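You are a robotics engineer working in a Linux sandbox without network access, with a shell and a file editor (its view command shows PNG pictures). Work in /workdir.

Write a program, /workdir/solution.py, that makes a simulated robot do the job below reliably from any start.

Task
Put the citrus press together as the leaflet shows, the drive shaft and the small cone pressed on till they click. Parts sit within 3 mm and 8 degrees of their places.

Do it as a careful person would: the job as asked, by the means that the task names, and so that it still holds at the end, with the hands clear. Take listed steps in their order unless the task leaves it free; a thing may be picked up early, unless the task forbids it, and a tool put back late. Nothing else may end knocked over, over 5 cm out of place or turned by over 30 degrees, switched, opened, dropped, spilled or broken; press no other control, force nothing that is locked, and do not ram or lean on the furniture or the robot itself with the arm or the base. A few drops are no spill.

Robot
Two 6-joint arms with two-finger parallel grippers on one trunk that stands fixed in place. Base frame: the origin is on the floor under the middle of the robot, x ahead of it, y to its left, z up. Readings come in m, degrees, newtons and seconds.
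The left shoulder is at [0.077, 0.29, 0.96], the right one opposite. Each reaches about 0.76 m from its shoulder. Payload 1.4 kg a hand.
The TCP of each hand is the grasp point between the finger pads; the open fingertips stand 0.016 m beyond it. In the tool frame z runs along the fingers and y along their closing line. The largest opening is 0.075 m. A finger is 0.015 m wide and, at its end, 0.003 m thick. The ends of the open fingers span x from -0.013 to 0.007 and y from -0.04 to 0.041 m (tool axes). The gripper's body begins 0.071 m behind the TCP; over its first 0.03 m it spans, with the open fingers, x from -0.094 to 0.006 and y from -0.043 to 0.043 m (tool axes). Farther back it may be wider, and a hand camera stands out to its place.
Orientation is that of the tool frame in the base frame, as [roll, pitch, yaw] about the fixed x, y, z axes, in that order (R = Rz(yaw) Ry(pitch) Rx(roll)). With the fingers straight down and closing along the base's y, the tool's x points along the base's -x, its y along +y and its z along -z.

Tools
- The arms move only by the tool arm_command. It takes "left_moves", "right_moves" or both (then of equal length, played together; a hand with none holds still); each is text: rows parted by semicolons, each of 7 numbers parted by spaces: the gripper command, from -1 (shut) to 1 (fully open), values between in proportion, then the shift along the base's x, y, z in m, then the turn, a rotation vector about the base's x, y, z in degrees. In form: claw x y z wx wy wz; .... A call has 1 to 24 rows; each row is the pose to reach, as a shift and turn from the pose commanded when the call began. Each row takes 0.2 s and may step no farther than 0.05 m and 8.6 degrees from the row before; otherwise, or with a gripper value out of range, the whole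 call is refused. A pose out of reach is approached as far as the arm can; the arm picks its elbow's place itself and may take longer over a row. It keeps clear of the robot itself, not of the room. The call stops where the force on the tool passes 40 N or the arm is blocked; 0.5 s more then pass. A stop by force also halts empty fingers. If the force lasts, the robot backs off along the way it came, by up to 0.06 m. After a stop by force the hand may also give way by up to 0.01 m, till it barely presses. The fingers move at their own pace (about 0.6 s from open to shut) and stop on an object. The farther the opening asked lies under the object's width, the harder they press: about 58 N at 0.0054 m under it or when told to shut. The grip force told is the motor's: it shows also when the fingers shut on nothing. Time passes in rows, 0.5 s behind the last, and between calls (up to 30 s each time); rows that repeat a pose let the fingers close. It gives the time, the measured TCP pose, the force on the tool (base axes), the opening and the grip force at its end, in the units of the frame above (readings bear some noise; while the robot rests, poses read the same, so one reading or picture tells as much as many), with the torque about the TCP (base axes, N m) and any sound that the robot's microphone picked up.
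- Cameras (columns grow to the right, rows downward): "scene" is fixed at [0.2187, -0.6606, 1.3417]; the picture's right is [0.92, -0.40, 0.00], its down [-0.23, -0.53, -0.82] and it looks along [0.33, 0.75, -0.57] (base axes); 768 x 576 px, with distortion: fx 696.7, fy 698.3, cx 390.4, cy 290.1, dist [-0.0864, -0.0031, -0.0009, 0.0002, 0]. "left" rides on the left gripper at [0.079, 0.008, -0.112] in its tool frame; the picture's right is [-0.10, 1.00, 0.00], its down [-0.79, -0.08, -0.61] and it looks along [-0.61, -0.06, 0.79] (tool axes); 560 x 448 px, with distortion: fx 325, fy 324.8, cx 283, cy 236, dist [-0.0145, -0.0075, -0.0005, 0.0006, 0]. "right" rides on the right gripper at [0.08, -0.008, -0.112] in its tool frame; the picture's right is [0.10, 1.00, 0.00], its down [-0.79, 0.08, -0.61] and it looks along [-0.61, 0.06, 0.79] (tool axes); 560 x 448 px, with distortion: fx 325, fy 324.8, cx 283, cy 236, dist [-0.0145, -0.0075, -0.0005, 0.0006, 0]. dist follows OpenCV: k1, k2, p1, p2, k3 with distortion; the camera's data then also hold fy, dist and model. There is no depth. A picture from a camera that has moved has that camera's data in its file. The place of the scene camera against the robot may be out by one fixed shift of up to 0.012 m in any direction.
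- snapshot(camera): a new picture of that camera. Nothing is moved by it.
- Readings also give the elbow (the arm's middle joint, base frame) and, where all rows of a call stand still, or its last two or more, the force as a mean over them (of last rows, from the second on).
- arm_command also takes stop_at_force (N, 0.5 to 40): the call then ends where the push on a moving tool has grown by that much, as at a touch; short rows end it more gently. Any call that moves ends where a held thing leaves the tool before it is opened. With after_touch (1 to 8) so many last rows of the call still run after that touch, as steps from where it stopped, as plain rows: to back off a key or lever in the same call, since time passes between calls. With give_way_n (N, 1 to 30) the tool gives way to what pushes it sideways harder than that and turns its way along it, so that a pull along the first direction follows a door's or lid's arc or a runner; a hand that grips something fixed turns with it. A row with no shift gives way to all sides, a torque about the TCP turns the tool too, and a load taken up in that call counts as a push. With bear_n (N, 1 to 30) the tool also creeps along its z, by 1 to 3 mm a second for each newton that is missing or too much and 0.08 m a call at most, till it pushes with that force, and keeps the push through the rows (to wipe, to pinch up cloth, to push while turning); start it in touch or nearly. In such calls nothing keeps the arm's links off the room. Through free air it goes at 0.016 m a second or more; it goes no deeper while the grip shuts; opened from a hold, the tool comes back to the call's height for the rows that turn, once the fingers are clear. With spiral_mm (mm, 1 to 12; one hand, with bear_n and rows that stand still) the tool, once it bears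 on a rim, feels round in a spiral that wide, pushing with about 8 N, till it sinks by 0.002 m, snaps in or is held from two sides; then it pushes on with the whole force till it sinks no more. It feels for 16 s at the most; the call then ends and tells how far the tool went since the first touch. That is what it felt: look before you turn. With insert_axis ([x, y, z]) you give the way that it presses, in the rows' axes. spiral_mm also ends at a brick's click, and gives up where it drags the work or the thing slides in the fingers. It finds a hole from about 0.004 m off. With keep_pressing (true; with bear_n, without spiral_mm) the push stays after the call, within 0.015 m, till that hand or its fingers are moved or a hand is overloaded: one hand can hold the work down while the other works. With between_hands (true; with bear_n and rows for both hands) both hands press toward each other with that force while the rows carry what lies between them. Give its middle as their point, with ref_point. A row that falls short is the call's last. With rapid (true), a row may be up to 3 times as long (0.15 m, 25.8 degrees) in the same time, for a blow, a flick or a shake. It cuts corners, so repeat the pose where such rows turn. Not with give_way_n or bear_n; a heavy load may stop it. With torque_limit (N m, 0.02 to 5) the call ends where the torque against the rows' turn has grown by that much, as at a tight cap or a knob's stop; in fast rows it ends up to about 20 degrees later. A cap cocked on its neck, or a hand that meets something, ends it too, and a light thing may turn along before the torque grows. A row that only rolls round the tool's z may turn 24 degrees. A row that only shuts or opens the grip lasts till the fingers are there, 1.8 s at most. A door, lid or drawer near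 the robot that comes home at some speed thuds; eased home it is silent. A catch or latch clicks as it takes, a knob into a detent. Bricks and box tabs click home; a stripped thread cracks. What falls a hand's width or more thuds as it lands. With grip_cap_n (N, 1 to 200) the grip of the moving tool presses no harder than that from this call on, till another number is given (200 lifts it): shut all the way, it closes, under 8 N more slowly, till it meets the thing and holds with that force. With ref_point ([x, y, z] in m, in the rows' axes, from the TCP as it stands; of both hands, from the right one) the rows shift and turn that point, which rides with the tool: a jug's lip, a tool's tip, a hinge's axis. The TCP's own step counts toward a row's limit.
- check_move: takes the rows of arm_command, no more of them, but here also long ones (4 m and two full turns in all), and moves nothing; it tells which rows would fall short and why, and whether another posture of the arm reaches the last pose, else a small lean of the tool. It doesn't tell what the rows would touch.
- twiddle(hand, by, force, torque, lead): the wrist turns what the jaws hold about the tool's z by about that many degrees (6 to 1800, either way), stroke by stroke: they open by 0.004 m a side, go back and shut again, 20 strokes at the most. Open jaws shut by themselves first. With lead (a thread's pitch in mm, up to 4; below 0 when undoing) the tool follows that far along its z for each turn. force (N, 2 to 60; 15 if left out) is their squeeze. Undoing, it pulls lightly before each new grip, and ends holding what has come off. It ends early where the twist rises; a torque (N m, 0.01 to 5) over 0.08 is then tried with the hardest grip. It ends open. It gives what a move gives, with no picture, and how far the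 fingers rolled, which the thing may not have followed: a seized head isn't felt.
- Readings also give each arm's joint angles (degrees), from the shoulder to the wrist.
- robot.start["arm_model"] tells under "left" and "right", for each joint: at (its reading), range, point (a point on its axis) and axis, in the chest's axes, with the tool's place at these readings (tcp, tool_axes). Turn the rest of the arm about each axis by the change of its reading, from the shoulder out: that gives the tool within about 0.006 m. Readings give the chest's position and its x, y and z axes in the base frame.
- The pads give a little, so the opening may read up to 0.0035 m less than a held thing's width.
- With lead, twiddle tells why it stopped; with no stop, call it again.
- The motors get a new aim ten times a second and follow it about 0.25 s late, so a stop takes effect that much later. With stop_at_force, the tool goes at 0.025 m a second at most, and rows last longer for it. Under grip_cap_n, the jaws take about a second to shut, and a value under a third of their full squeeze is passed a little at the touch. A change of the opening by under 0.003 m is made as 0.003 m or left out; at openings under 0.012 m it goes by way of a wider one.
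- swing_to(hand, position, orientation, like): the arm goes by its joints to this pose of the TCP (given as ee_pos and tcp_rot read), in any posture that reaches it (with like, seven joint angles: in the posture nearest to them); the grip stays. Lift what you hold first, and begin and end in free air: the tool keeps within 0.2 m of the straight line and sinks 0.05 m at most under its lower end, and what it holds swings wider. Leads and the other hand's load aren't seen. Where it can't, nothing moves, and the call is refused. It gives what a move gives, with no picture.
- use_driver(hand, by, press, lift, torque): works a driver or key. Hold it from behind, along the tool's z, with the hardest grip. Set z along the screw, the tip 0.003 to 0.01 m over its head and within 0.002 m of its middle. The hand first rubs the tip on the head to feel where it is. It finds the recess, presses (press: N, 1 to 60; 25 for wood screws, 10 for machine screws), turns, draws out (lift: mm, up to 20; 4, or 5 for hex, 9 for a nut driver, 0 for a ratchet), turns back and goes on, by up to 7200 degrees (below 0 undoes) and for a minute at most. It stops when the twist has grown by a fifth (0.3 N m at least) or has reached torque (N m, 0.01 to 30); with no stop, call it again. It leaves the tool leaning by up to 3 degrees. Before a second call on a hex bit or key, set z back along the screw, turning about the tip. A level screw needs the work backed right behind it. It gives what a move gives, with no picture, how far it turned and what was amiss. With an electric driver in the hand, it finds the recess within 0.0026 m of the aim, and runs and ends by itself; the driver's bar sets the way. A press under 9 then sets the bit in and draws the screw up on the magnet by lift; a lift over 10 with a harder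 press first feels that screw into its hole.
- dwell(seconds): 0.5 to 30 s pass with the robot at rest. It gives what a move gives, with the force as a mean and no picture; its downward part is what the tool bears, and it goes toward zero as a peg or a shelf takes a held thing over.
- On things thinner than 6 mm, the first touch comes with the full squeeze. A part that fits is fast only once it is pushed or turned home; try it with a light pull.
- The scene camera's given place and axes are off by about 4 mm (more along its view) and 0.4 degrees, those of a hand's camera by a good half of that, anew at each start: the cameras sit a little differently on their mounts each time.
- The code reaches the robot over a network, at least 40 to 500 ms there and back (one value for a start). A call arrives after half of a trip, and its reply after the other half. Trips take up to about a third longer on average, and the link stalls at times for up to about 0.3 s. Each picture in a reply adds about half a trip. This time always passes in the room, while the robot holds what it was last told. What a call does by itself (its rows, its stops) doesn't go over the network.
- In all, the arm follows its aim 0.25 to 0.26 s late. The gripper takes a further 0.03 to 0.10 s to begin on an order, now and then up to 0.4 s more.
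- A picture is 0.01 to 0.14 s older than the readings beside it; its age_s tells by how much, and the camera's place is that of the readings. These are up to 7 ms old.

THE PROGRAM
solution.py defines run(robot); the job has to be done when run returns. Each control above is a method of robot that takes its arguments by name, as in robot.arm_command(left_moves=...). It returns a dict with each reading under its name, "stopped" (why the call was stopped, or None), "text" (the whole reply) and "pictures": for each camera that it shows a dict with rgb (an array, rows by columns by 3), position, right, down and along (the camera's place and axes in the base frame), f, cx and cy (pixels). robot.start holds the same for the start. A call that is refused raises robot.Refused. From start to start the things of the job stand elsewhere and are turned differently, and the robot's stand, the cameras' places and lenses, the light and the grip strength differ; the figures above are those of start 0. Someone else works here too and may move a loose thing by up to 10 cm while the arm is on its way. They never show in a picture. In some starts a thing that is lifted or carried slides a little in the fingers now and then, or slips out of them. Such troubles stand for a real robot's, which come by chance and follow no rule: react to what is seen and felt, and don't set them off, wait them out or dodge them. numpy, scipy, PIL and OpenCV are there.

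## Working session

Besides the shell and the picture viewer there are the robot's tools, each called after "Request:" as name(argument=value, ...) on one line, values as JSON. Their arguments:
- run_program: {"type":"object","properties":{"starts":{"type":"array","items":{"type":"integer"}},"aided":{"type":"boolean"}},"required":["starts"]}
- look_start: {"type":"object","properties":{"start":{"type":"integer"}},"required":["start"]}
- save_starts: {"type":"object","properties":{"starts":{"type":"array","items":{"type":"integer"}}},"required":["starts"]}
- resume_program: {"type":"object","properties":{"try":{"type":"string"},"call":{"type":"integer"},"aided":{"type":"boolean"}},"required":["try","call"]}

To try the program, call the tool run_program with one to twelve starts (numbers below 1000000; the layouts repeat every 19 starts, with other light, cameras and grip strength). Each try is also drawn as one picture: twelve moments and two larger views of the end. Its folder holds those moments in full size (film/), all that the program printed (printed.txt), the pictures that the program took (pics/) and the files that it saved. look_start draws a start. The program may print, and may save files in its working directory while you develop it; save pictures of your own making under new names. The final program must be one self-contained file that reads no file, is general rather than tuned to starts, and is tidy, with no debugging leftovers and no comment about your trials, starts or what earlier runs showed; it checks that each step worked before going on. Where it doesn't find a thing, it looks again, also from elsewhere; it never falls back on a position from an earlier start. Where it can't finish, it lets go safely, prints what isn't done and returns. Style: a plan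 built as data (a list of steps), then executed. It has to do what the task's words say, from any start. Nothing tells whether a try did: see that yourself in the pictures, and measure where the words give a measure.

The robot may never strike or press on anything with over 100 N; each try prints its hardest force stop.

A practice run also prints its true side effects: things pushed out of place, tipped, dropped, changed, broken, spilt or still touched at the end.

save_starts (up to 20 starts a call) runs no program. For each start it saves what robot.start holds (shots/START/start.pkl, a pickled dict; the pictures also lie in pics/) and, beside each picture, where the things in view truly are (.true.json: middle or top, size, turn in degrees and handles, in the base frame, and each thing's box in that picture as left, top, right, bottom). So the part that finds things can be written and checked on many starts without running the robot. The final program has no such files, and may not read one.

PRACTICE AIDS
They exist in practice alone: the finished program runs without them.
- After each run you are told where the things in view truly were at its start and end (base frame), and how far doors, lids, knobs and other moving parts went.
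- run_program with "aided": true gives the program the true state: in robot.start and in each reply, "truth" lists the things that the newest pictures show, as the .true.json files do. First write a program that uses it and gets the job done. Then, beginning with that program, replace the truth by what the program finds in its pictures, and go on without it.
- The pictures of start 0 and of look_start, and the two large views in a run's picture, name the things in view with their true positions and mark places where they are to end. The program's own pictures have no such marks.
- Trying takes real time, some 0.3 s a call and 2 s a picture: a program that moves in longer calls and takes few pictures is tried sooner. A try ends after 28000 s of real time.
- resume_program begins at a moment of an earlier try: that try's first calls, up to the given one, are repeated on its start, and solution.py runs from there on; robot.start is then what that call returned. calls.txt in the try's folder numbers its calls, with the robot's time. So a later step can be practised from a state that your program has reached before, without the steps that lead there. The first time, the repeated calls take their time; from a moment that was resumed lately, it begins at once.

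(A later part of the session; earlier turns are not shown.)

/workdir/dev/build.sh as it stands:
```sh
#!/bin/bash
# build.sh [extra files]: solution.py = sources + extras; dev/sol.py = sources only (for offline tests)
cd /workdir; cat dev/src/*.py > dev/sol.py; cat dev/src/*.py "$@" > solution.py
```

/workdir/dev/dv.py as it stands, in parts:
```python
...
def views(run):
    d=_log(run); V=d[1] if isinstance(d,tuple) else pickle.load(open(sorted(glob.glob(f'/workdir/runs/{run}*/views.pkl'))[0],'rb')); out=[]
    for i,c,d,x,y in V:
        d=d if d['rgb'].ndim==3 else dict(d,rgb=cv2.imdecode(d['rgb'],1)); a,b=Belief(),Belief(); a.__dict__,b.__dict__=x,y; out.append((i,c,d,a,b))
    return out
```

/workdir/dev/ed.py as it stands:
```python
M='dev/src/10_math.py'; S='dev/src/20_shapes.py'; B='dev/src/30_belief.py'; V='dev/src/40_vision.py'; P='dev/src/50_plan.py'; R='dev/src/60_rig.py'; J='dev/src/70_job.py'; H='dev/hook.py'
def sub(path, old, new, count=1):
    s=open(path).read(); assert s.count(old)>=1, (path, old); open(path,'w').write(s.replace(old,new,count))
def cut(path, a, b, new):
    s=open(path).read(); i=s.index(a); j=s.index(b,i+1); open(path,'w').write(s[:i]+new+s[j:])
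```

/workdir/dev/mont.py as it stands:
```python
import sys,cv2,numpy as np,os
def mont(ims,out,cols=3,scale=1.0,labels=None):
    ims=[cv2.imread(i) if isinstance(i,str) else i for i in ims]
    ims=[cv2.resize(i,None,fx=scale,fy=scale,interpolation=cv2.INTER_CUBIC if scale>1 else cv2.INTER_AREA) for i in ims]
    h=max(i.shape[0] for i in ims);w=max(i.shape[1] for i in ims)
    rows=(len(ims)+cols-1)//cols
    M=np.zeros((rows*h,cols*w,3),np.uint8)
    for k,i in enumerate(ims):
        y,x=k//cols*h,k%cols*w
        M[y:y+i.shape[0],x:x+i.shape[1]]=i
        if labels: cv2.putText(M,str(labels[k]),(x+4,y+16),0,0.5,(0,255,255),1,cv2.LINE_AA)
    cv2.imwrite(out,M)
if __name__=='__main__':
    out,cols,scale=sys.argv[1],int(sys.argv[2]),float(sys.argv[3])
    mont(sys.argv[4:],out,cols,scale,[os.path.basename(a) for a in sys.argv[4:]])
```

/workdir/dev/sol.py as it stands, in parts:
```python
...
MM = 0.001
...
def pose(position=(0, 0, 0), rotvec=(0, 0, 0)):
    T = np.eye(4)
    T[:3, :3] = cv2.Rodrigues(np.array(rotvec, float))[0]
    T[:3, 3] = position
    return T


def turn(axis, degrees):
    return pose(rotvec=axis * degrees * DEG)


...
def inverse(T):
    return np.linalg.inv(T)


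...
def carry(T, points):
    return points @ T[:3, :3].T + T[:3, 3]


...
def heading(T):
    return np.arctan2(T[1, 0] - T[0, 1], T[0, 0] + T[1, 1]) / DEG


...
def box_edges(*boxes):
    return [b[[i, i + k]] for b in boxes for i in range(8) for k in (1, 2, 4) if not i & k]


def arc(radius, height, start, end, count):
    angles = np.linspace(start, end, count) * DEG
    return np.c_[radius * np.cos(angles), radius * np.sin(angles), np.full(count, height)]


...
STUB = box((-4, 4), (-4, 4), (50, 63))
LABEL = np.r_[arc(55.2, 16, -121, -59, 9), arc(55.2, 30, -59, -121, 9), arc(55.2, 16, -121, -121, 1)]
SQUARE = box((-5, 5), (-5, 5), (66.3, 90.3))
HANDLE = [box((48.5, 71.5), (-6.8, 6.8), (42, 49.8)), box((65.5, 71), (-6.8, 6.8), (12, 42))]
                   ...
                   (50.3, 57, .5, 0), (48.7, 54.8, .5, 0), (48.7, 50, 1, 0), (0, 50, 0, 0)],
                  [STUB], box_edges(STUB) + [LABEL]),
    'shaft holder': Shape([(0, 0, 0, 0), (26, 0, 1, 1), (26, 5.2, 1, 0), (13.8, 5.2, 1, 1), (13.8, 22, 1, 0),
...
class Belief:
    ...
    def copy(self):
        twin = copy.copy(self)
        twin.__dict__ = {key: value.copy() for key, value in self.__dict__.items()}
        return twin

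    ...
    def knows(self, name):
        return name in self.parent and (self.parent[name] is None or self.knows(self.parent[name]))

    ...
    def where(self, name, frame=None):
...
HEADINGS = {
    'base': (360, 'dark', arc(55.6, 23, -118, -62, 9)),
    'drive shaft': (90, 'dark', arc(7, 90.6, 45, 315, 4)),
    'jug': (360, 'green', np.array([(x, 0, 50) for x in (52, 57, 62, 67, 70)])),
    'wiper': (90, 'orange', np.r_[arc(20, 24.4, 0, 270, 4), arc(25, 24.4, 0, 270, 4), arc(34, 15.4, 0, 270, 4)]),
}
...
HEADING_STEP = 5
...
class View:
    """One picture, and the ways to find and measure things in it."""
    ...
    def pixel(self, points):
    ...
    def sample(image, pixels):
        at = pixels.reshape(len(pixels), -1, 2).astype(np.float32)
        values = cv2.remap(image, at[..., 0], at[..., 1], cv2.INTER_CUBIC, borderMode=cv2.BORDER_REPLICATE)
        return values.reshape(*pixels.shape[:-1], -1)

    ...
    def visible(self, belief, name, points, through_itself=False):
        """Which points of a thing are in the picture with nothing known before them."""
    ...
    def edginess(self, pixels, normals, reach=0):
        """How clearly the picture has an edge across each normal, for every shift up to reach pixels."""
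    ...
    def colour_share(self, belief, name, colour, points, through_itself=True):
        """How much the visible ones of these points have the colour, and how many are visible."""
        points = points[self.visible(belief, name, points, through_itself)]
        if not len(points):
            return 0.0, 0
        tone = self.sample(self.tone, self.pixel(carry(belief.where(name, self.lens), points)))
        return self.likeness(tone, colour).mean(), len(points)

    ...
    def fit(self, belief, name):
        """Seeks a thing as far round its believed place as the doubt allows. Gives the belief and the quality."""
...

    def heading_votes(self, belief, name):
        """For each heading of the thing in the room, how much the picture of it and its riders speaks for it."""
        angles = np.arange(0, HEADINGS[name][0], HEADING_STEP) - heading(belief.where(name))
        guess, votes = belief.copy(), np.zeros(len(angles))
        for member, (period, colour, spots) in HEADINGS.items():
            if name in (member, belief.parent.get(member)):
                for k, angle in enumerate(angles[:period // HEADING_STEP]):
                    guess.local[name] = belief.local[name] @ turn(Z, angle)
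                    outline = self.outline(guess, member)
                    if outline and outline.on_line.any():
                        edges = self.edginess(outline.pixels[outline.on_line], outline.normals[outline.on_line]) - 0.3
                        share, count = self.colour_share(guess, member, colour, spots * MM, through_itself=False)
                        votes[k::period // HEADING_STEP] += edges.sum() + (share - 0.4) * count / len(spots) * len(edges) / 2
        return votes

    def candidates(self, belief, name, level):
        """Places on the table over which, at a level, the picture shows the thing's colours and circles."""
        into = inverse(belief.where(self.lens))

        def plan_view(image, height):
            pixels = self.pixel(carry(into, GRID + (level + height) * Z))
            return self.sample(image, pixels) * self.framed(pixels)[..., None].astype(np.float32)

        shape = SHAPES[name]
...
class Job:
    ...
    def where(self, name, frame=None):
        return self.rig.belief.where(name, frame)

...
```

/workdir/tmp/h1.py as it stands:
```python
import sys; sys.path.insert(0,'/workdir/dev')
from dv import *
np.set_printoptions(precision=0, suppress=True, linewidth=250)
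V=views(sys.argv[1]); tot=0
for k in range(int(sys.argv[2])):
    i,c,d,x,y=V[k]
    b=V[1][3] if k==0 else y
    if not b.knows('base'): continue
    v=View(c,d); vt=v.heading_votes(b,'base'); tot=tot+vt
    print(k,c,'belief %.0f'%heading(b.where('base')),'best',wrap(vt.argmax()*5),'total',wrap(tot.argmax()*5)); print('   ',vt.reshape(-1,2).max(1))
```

View /workdir/tmp/a.png

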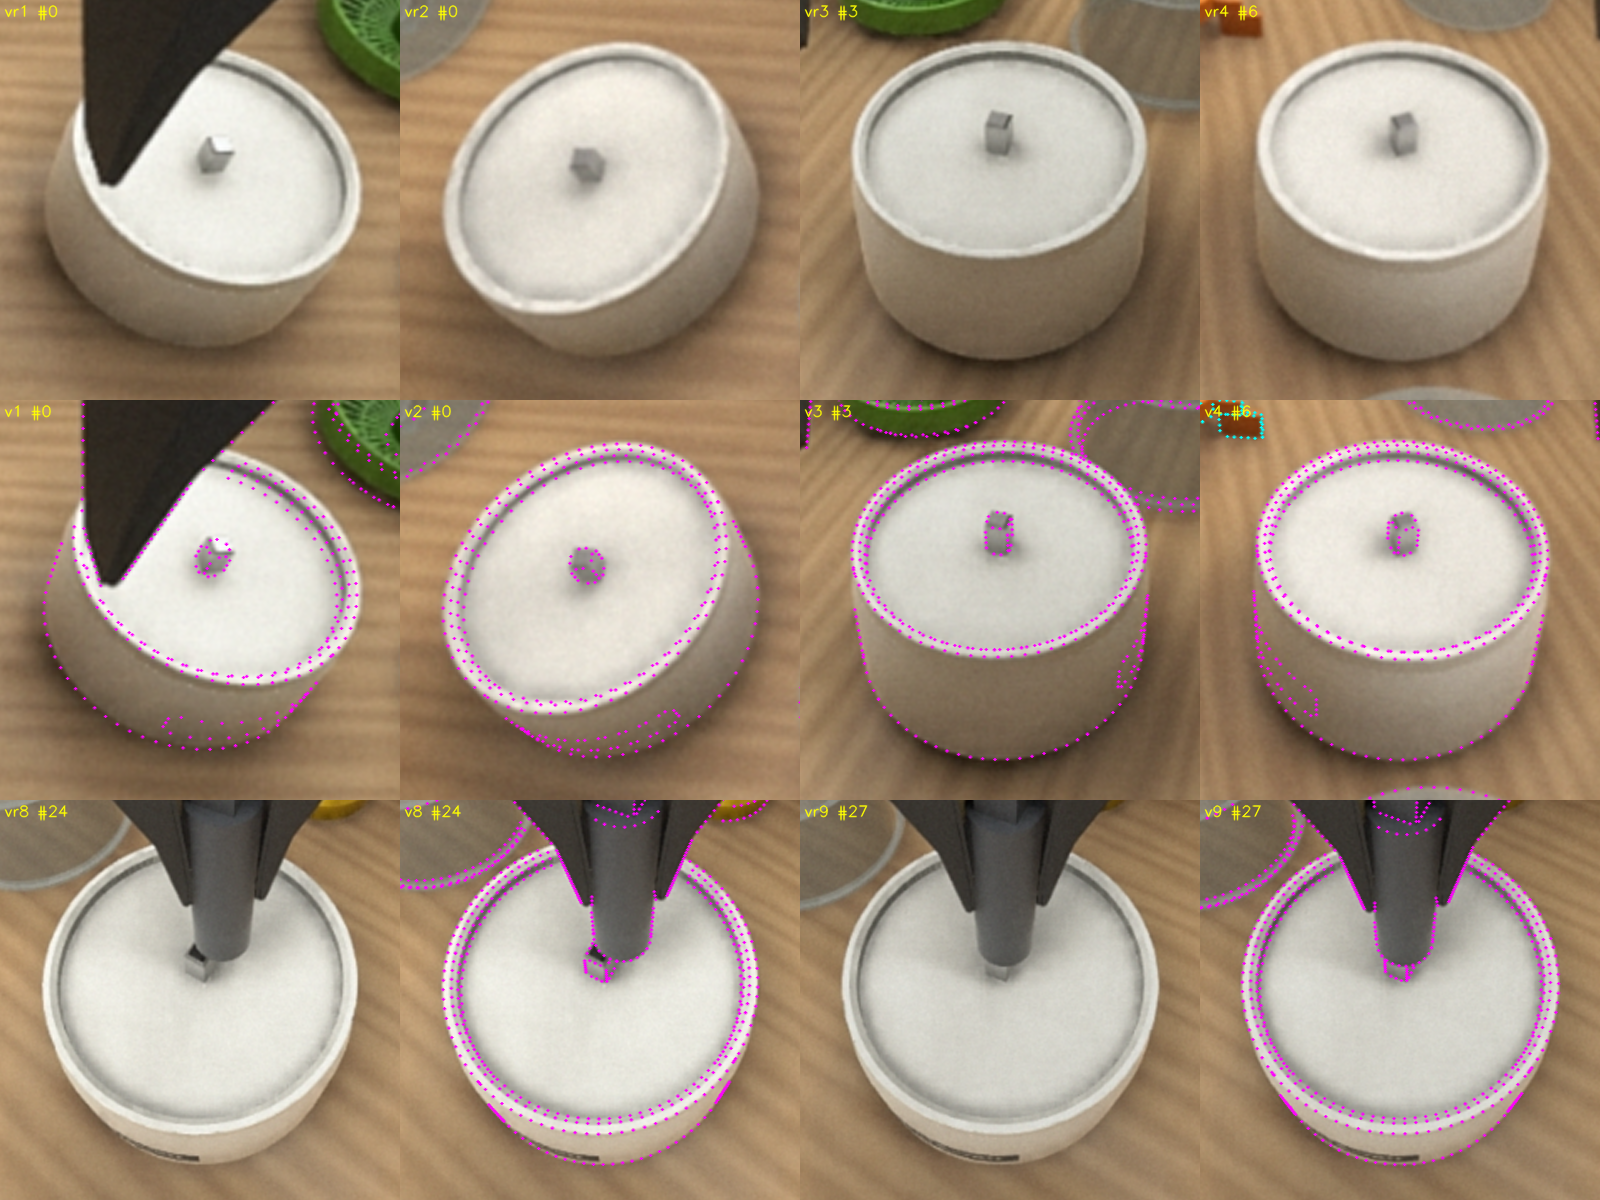

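```bash
cd /workdir && cat > tmp/u1.py <<'E'
import sys; sys.path.insert(0,'/workdir/dev')
from dv import *
rows=[];lab=[]
for run in ['015_start27','015_start26','015_start31','015_start37','015_start22','015_start24']:
    V=views(run)
    for k in (0,1,2,3,4,8):
        i,c,d,x,y=V[k]
        b=V[1][3] if k==0 else y
        if not b.knows('base'): continue
        v=View(c,d)
        if k==0: b=v.fit(b,'base')[0]
        T=b.where('base'); 
        ang=np.arange(0,360,1.0); zs=np.arange(45,0,-1.0)
        P=np.array([arc(55.3,z,0,359,360) for z in zs])*MM
        W=carry(pose(T[:3,3]),P); px=v.pixel(carry(inverse(b.where(v.lens)),W))
        im=v.sample(v.image,px)
        eye=b.where(v.lens)[:3,3]; n=arc(1,0,0,359,360); ray=eye-W[20]; ray/=np.linalg.norm(ray,axis=1)[:,None]
        im[:,(n*ray).sum(1)<0]=(0,0,255)
        rows.append(cv2.resize(im[:,:,::-1].clip(0,255).astype(np.uint8),None,fx=1.4,fy=2)); lab.append('%s %d %s'%(run[-2:],k,c))
mont(rows,'/workdir/tmp/a.png',3,1,lab)
E
python tmp/u1.py
```

```text
(no output)
```

View /workdir/tmp/a.png

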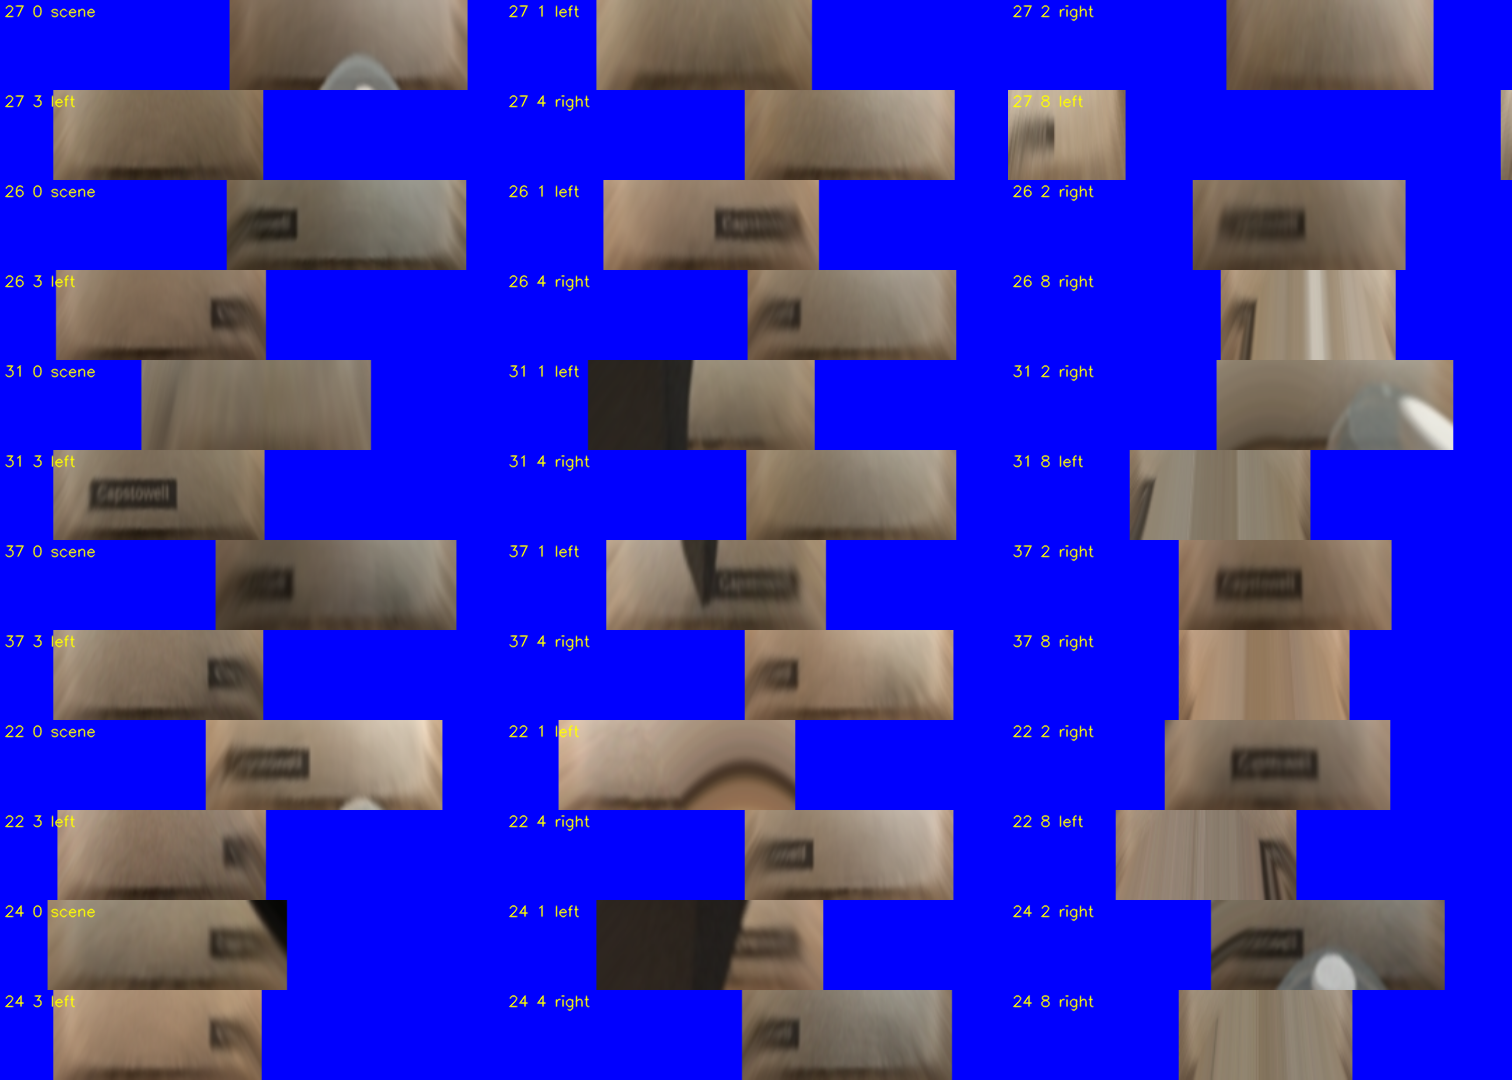

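```bash
cd /workdir && cat tmp/r1.py tmp/g.py; grep -h -i "stopped\|out of reach\|fell short" runs/015_*/printed.txt | cut -c1-330 | head -20
```

```text
import sys; sys.path.insert(0,'/workdir/dev')
from dv import *
import sol
np.set_printoptions(precision=2, suppress=True, linewidth=200)
N='seal ring'
def ring(ro,ri,h): return Shape([(ri, 0, 0, 0), (ro, 0.3, 1, 1), (ro, h, 1, 0), (ri, h, 1, 0), (ri, 0.3, 1, 0)])
def fit(v,b,k0=1):
    # params: du,dv (perp to ray), ro, ri, h, ky(squash along hand y), kx
    p=np.array([0,0,15,9.6,10.5,k0,1.,0]); b=b.copy(); L0=b.local[N].copy(); held=b.parent[N] in SIDE
    sol.SHAPES[N]=SH=ring(15,9.6,10.5)
    T=b.where(N,v.lens); eye=inverse(T)[:3,3]
    pts,al,w,_=SH.edges(eye,0.001); seen=v.visible(b,N,pts); pts,al,w=pts[seen],al[seen],w[seen]
    r=np.hypot(pts[:,0],pts[:,1]); outer=r>0.012
    u=inverse(L0)[:3,1] if held else Y; u=u*(1,1,0); u/=np.linalg.norm(u); e=np.cross(u,Z)
    def proj(p,d=0):
        q=pts+d*al; q=q.copy(); q[:,:2]*=np.where(outer,p[2]/15,p[3]/9.6)[:,None]; q[:,2]*=p[4]/10.5
        q=q+np.outer(q@u,u)*(p[5]-1)+np.outer(q@e,e)*(p[6]-1); q=carry(pose(rotvec=u*p[7]*DEG),q)
        return v.pixel(carry(T,q)+np.array([p[0],p[1],0])*MM)
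    free=[0,1,4,5,6,7] if held else [0,1,2,3,4]
    for win in (4,3,2,1.5,1,1,.7,.7):
        px=proj(p); t=proj(p,1e-5)-px; n=t[:,::-1]*(-1,1)/np.linalg.norm(t,axis=1)[:,None]
        g,s=v.match(Outline(px,n,w,None,None),win)
        J=np.stack([((proj(p+1e-4*np.eye(8)[k])-px)*n).sum(1)*1e4 for k in free],1)
        p[free]+=np.linalg.solve(J.T@(J*s[:,None])+1e-3*np.eye(len(free)),J.T@(s*g))
    return p,np.sqrt((s*g*g).sum()/s.sum()),len(pts),np.linalg.norm(T[:3,3])*1000
for run in ['015_start22','015_start24','015_start26','015_start31','015_start37']:
    V=views(run); L=load(run); first=None
    for k,(i,c,d,x,y) in enumerate(V):
        if c=='scene' or not y.knows(N): continue
        b=y.copy(); par=b.parent[N]
        if par=='base' and y.parent.get('jug')!='base':
            b.local[N]=pose(0.05*Z); 
        elif par==c:
            if first is None: first=x.local[N]
            b.local[N]=first
        elif par is None and np.linalg.norm(y.where(N,c+' lens')[:3,3])<0.22: first=None
        else: continue
        v=View(c,d)
        if v.outline(b,N) is None or (par=='base' and np.linalg.norm(y.where(N,c+' lens')[:3,3])>0.3): continue
        o=[l[2] for l in L[:i+1] if c+'_gripper_force' in l[2]][-1]
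        p,rms,n,dist=fit(v,b,0.96 if par==c else 1); print(run[-2:],k,par,p,'rms %.2f n %d dist %.0f'%(rms,n,dist),'w %.1f f %.1f'%(o[c+'_grip_width']*1000,o[c+'_gripper_force']) if par==c else '')
import sys; sys.path.insert(0,'/workdir/dev')
from dv import *
np.set_printoptions(precision=1, suppress=True, linewidth=200)
L=load(sys.argv[1])
for i in range(int(sys.argv[2]),int(sys.argv[3])+1):
    n,kw,o=L[i]
    if n!='arm_command': continue
    h='left' if 'left_moves' in kw else 'right'
    rows=kw[h+'_moves'].split(';'); r=np.array(rows[-1].split(),float)
    print(i,h[0],len(rows),'claw %.2f'%((r[0]+1)*37.5),r[1:4]*1000,'z %.1f'%(o[h+'_ee_pos'][2]*1000),'w %.1f f %.1f'%(o[h+'_grip_width']*1000,o[h+'_gripper_force']),o[h+'_wrist_force'],o.get('heard',''),o['stopped'] or '')
#321 r {} F [-0.1, 0.2, -2.7] w 0.0 39.7 ['stopped in row 5 (right hand): the held thing left the tool; the commanded pose is now the measured one']
dust cover: stopped in row 5 (right hand): the held thing left the tool; the commanded pose is now the measured one
#353 r {} F [0.2, -0.5, -1.7] w 0.0 39.4 ['heard: thud', 'stopped in row 5 (right hand): the held thing left the tool; the commanded pose is now the measured one']
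dust cover: stopped in row 5 (right hand): the held thing left the tool; the commanded pose is now the measured one
#67 l {} F [0.3, 0.1, 0.3] w 0.0276 55.5 ['stopped in row 2 (left hand): the held thing left the tool; the commanded pose is now the measured one']
seal ring: stopped in row 2 (left hand): the held thing left the tool; the commanded pose is now the measured one
#78 l {} F [1.3, -0.1, 0.7] w 0.0281 0.0 ['stopped in row 2 (left hand): the held thing left the tool; the commanded pose is now the measured one']
seal ring: stopped in row 2 (left hand): the held thing left the tool; the commanded pose is now the measured one
#28 l {} F [1.1, -1.4, -0.9] w 0.0166 56.4 ['left hand out of reach, approached as far as the arm can: row 9 (row 9: joint 6 at its end (1 is at the shoulder); short by 0.002 m and 4.0 degrees)']
#29 l {} F [-0.2, 0.4, -0.2] w 0.0166 56.6 ['left hand out of reach, approached as far as the arm can: row 2 (row 2: joint 6 at its end (1 is at the shoulder); short by 0.002 m and 6.0 degrees)']
#30 l {} F [1.0, -1.4, -0.4] w 0.0166 57.0 ['left hand out of reach, approached as far as the arm can: row 2 (row 2: joint 6 at its end (1 is at the shoulder); short by 0.002 m and 6.0 degrees)']
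#31 l {} F [1.1, -1.0, -0.4] w 0.0166 56.5 ['left hand out of reach, approached as far as the arm can: row 2 (row 2: joint 6 at its end (1 is at the shoulder); short by 0.001 m and 6.0 degrees)']
#32 l {} F [-0.1, 0.3, -0.2] w 0.0166 56.8 ['left hand out of reach, approached as far as the arm can: row 2 (row 2: joint 6 at its end (1 is at the shoulder); short by 0.002 m and 6.0 degrees)']
#33 l {} F [-0.1, 0.3, 0.0] w 0.0166 56.7 ['left hand out of reach, approached as far as the arm can: row 2 (row 2: joint 6 at its end (1 is at the shoulder); short by 0.002 m and 6.0 degrees)']
#34 l {} F [-0.6, 2.4, 1.0] w 0.0166 57.1 ['left hand out of reach, approached as far as the arm can: row 2 (row 2: joint 6 at its end (1 is at the shoulder); short by 0.002 m and 6.0 degrees)']
#35 l {} F [-3.9, 5.6, -1.4] w 0.0166 56.8 ['left hand out of reach, approached as far as the arm can: row 2 (row 2: joint 6 at its end (1 is at the shoulder); short by 0.002 m and 6.0 degrees)']
#36 l {} F [-3.2, 6.2, -1.5] w 0.0166 56.4 ['left hand out of reach, approached as far as the arm can: row 2 (row 2: joint 6 at its end (1 is at the shoulder); short by 0.002 m and 6.0 degrees)']
#37 l {} F [0.6, -0.7, -1.0] w 0.0166 57.0 ['left hand out of reach, approached as far as the arm can: row 2 (row 2: joint 6 at its end (1 is at the shoulder); short by 0.002 m and 6.0 degrees)']
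#38 l {} F [0.4, -0.3, -0.8] w 0.0166 57.1 ['left hand out of reach, approached as far as the arm can: row 2 (row 2: joint 6 at its end (1 is at the shoulder); short by 0.002 m and 6.0 degrees)']
#39 l {} F [3.2, -5.2, -0.6] w 0.0166 57.0 ['left hand out of reach, approached as far as the arm can: row 2 (row 2: joint 6 at its end (1 is at the shoulder); short by 0.002 m and 6.0 degrees)']
```

```bash
cd /workdir && grep -c "out of reach" runs/015_*/printed.txt; python tmp/r1.py 2>&1 | grep -v "None\|base" | head -50
```

```text
runs/015_start22/printed.txt:0
runs/015_start24/printed.txt:0
runs/015_start26/printed.txt:0
runs/015_start27/printed.txt:32
runs/015_start31/printed.txt:0
runs/015_start37/printed.txt:0
22 13 right [-0.5   2.26 15.    9.6   8.2   0.98  1.92  9.5 ] rms 0.44 n 173 dist 147 w 28.1 f 0.6
22 14 right [-0.68  2.4  15.    9.6   8.01  0.99  2.   10.07] rms 0.45 n 173 dist 147 w 28.1 f 0.6
22 15 right [-0.49  2.09 15.    9.6   8.28  0.98  1.88  9.36] rms 0.51 n 173 dist 147 w 28.1 f 0.5
22 16 right [ 0.06 -0.43 15.    9.6  11.56  0.97  0.77 -4.72] rms 0.64 n 144 dist 147 w 28.5 f 2.7
24 13 left [ 0.12  0.25 15.    9.6  10.22  0.94  1.44  5.71] rms 0.57 n 169 dist 151 w 28.0 f 1.0
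24 14 left [ 0.   -0.04 15.    9.6  10.66  0.95  1.08  2.45] rms 0.45 n 169 dist 151 w 28.0 f 1.6
24 15 left [-0.05 -0.34 15.    9.6  10.97  0.93  1.04  1.83] rms 0.55 n 169 dist 151 w 28.0 f 0.8
24 16 left [-0.2  -0.51 15.    9.6  11.03  0.95  0.87  0.19] rms 0.48 n 165 dist 151 w 27.6 f 54.9
24 17 left [-0.09 -0.35 15.    9.6  10.91  0.95  0.94  0.87] rms 0.48 n 165 dist 151 w 27.6 f 55.2
24 18 left [-0.13 -0.63 15.    9.6  11.22  0.95  0.78 -1.42] rms 0.48 n 165 dist 151 w 27.6 f 54.8
24 19 left [ 0.17  0.29 15.    9.6  10.45  0.96  1.36  4.33] rms 0.56 n 134 dist 151 w 27.6 f 55.1
24 20 left [-0.07 -0.24 15.    9.6  10.91  0.95  1.06  1.87] rms 0.45 n 134 dist 151 w 27.6 f 55.3
26 13 left [ 0.62  0.24 15.    9.6  10.78  0.94  2.88  7.07] rms 0.48 n 171 dist 149 w 28.2 f 1.4
26 14 left [-0.79 -2.4  15.    9.6  10.53  1.02  1.76  6.18] rms 0.47 n 171 dist 149 w 28.2 f 2.0
26 15 left [ 0.03 -0.74 15.    9.6   8.62  1.06  0.55 15.13] rms 0.65 n 171 dist 149 w 28.2 f 1.2
26 16 left [ -1.12  -2.37  15.     9.6   12.16   1.03  -1.81 -32.75] rms 0.77 n 91 dist 149 w 28.4 f 2.6
26 17 left [ 1.76  2.01 15.    9.6   9.84  1.05  2.46 10.31] rms 0.51 n 170 dist 149 w 28.1 f 0.1
31 13 right [-0.42  2.72 15.    9.6   8.29  0.95  1.83  9.11] rms 0.48 n 174 dist 151 w 28.1 f 0.4
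31 14 right [-0.18  0.85 15.    9.6  10.4   0.94  1.04  2.18] rms 0.62 n 174 dist 151 w 28.1 f 1.3
31 15 right [-0.18  1.55 15.    9.6   9.21  0.94  1.34  5.93] rms 0.54 n 174 dist 151 w 28.1 f 0.8
31 16 right [-0.31  1.95 15.    9.6   8.85  0.99  1.6   8.11] rms 0.59 n 146 dist 151 w 28.1 f 51.2
31 17 right [ 0.01  0.31 15.    9.6  11.07  0.97  0.84 -2.22] rms 0.64 n 174 dist 151 w 28.1 f 51.0
31 18 right [-0.45  2.59 15.    9.6   8.27  0.99  1.79  8.81] rms 0.53 n 174 dist 151 w 28.1 f 50.4
31 19 right [-0.5   2.69 15.    9.6   8.21  0.99  1.92  9.71] rms 0.51 n 174 dist 151 w 28.1 f 51.2
31 20 right [-0.44  2.37 15.    9.6   8.48  0.99  1.72  7.75] rms 0.50 n 144 dist 151 w 28.1 f 50.5
31 21 right [-0.19  1.79 15.    9.6   9.09  0.98  1.31  2.82] rms 0.56 n 144 dist 151 w 28.1 f 49.8
31 22 right [-0.49  2.74 15.    9.6   8.17  1.    1.7   6.93] rms 0.49 n 174 dist 151 w 28.1 f 50.6
31 23 right [-0.42  2.51 15.    9.6   8.34  1.    1.57  5.86] rms 0.48 n 174 dist 151 w 28.1 f 50.5
31 24 right [-0.4   2.43 15.    9.6   8.44  0.99  1.59  5.93] rms 0.50 n 174 dist 151 w 28.1 f 50.0
31 25 right [-0.31  2.3  15.    9.6   8.63  0.99  1.54  4.98] rms 0.52 n 144 dist 151 w 28.1 f 50.4
31 26 right [-0.21  1.95 15.    9.6   9.05  0.98  1.26  0.7 ] rms 0.46 n 141 dist 151 w 27.8 f 49.9
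31 27 right [-0.5   2.86 15.    9.6   8.13  1.    1.63  5.46] rms 0.51 n 172 dist 151 w 27.8 f 49.5
31 28 right [-0.43  2.79 15.    9.6   8.19  1.    1.59  5.14] rms 0.49 n 172 dist 151 w 27.8 f 49.5
31 29 right [-0.44  2.7  15.    9.6   8.27  0.99  1.61  5.26] rms 0.52 n 172 dist 151 w 27.8 f 49.1
31 30 right [-0.39  2.43 15.    9.6   8.58  0.99  1.5   3.71] rms 0.51 n 142 dist 151 w 27.8 f 49.6
31 31 right [  0.16   0.14  15.     9.6   12.12   0.95   0.71 -11.79] rms 0.69 n 141 dist 151 w 27.8 f 48.8
31 32 right [-0.48  3.03 15.    9.6   8.05  1.    1.6   4.43] rms 0.55 n 172 dist 151 w 27.8 f 48.8
31 33 right [-0.13  1.58 15.    9.6  10.13  0.97  1.2   0.78] rms 0.56 n 172 dist 151 w 27.8 f 48.8
31 36 left [-0.21 -0.56 15.    9.6  11.38  0.93  0.8  -1.59] rms 0.69 n 172 dist 149 w 28.1 f 1.7
31 37 left [-0.31 -0.7  15.    9.6  12.22  0.92  0.68 -7.15] rms 0.56 n 172 dist 149 w 28.1 f 0.8
31 38 left [ -0.41  -0.69  15.     9.6   13.01   0.92   0.62 -11.38] rms 0.59 n 172 dist 149 w 28.1 f 1.1
31 39 left [ -0.45  -0.77  15.     9.6   13.42   0.97   0.59 -13.44] rms 0.60 n 146 dist 149 w 29.4 f 8.3
37 13 left [ 0.18  1.2  15.    9.6   9.05  0.93  1.33  4.44] rms 0.45 n 171 dist 152 w 28.0 f 0.8
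37 14 left [  0.08  -1.07  15.     9.6   13.82   0.89   0.49 -17.12] rms 0.53 n 171 dist 152 w 28.0 f 0.8
37 15 left [  0.09  -0.91  15.     9.6   12.98   0.91   0.53 -13.47] rms 0.59 n 171 dist 152 w 28.0 f 0.5
37 16 left [ -0.03  -0.91  15.     9.6   12.7    0.94   0.6  -10.52] rms 0.58 n 144 dist 152 w 29.2 f 7.7
```

```bash
cd /workdir
python - <<'E'
import sys; sys.path.insert(0,'dev')
from ed import *
# --- label by contrast
sub(S,"""LABEL = np.r_[arc(55.2, 16, -121, -59, 9), arc(55.2, 30, -59, -121, 9), arc(55.2, 16, -121, -121, 1)]
""","""LABEL_ENDS = list(np.stack([arc(55.2, height, -121, -59, 2) for height in (16, 30)], 1))
""")
sub(S,"box_edges(STUB) + [LABEL]","box_edges(STUB) + LABEL_ENDS")
sub(V,"""    'base': (360, 'dark', arc(55.6, 23, -118, -62, 9)),
""","""    'base': (360, None, None),
""")
cut(V,"    def heading_votes(","    def candidates(",'''    def label_votes(self, belief):
        """For each heading of the base, how much darker than the rest of the wall its label's place then is."""
        back = turn(Z, -heading(belief.where('base')))
        rows = [carry(back, arc(55.6, height, 0, 360, 360 // HEADING_STEP + 1)[:-1]) * MM for height in (11, 20, 26, 36)]
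        pixels = self.pixel(carry(belief.where('base', self.lens), np.array(rows)))
        seen = np.all([self.visible(belief, 'base', row) for row in rows], axis=0)
        seen &= np.linalg.norm(pixels[0] - pixels[3], axis=1) > 6
        light = self.sample(self.tone, pixels)[..., 2]
        dark = seen * ((light[[0, 3]].min(0) - light[1:3].mean(0)) / 0.1 - 1).clip(-1, 1)
        return 2 * sum(np.roll(dark, behind // HEADING_STEP) for behind in range(60, 121, HEADING_STEP))

    def heading_votes(self, belief, name):
        """For each heading of the thing in the room, how much the picture of it and its riders speaks for it."""
        angles = np.arange(0, HEADINGS[name][0], HEADING_STEP) - heading(belief.where(name))
        guess, votes = belief.copy(), self.label_votes(belief) if name == 'base' else np.zeros(len(angles))
        for member, (period, colour, spots) in HEADINGS.items():
            if name in (member, belief.parent.get(member)):
                for k, angle in enumerate(angles[:period // HEADING_STEP]):
                    guess.local[name] = belief.local[name] @ turn(Z, angle)
                    outline = self.outline(guess, member)
                    if outline and outline.on_line.any():
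                        edges = self.edginess(outline.pixels[outline.on_line], outline.normals[outline.on_line]) - 0.3
                        share, count = self.colour_share(guess, member, colour, spots * MM, False) if colour else (0, 0)
                        marks = (share - 0.4) * count / len(spots) * len(edges) / 2 if count else 0
                        votes[k::period // HEADING_STEP] += edges.sum() + marks
        return votes

''')
E
dev/build.sh dev/hook.py; cd dev; for s in 27 31 24; do python ../tmp/h1.py 015_start$s 10 | grep -v "^  "; done; python ../tmp/h1.py 015_start27 5
```

```text
0 scene belief -83 best -175.0 total -175.0
1 left belief -81 best -10.0 total 100.0
2 right belief -81 best -175.0 total 100.0
3 left belief -81 best 15.0 total 95.0
4 right belief -81 best -180.0 total 95.0
5 left belief -81 best 0.0 total 95.0
6 left belief -81 best 0.0 total 95.0
7 left belief -81 best 0.0 total 95.0
8 left belief -82 best 0.0 total 95.0
9 left belief -87 best 5.0 total 100.0
0 scene belief -139 best -175.0 total -175.0
1 left belief -139 best 0.0 total -175.0
2 right belief -85 best 90.0 total -175.0
3 left belief -85 best -175.0 total -175.0
4 right belief -175 best 175.0 total -175.0
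5 left belief -175 best -175.0 total -175.0
6 left belief -175 best 0.0 total -175.0
7 left belief -175 best -175.0 total -175.0
8 left belief -175 best -90.0 total -175.0
9 left belief -175 best -90.0 total -175.0
0 scene belief -89 best -90.0 total -90.0
1 left belief -89 best -90.0 total -90.0
2 right belief -90 best -90.0 total -90.0
3 left belief -90 best -90.0 total -90.0
4 right belief -90 best -90.0 total -90.0
5 right belief -90 best 0.0 total -90.0
6 right belief -90 best 0.0 total -90.0
7 right belief -90 best 0.0 total -90.0
8 right belief -90 best -180.0 total -90.0
9 right belief -90 best -180.0 total -90.0
0 scene belief -83 best -175.0 total -175.0
    [ -5.  -8. -13. -16. -19. -12.  -9.  -2.   3.   7.   8.   7.   6.   6.   7.   7.   9.   8.   9.   9.   7.   5.   4.  -1.  -6.  -7. -12. -17. -16. -18. -17. -14.  -8.  -7.  -4.  -5.]
1 left belief -81 best -10.0 total 100.0
    [  4.   3.   5.   4.   4.   3.   5.   4.   5.   4.   3.   5.   3.  -2.  -8. -11. -15. -17. -22. -23. -23. -24. -24. -25. -22. -24. -22. -21. -22. -18. -14. -11.  -7.   0.   4.   5.]
2 right belief -81 best -175.0 total 100.0
    [-18. -19. -15. -13.  -9.  -3.   2.   5.   7.   7.   7.   6.   4.   3.   3.   4.   5.   7.   7.   7.   6.   4.  -1.  -8. -11. -14. -17. -18. -18. -19. -23. -24. -24. -24. -22. -18.]
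3 left belief -81 best 15.0 total 95.0
    [ 10.  11.   9.   7.   4.   3.   5.   6.   8.   9.   6.  -1.  -8. -15. -20. -20. -19. -18. -18. -17. -20. -21. -24. -22. -20. -20. -15.  -9.  -4.  -2.   2.   2.   3.   5.   6.   8.]
4 right belief -81 best -180.0 total 95.0
    [-17. -16. -18. -21. -16. -12.  -6.   3.   7.   9.   9.   6.   6.   5.   5.   6.   9.   9.  10.   9.   6.   6.   5.   2.  -2.  -6.  -9. -12. -16. -19. -19. -23. -23. -22. -19. -19.]
```

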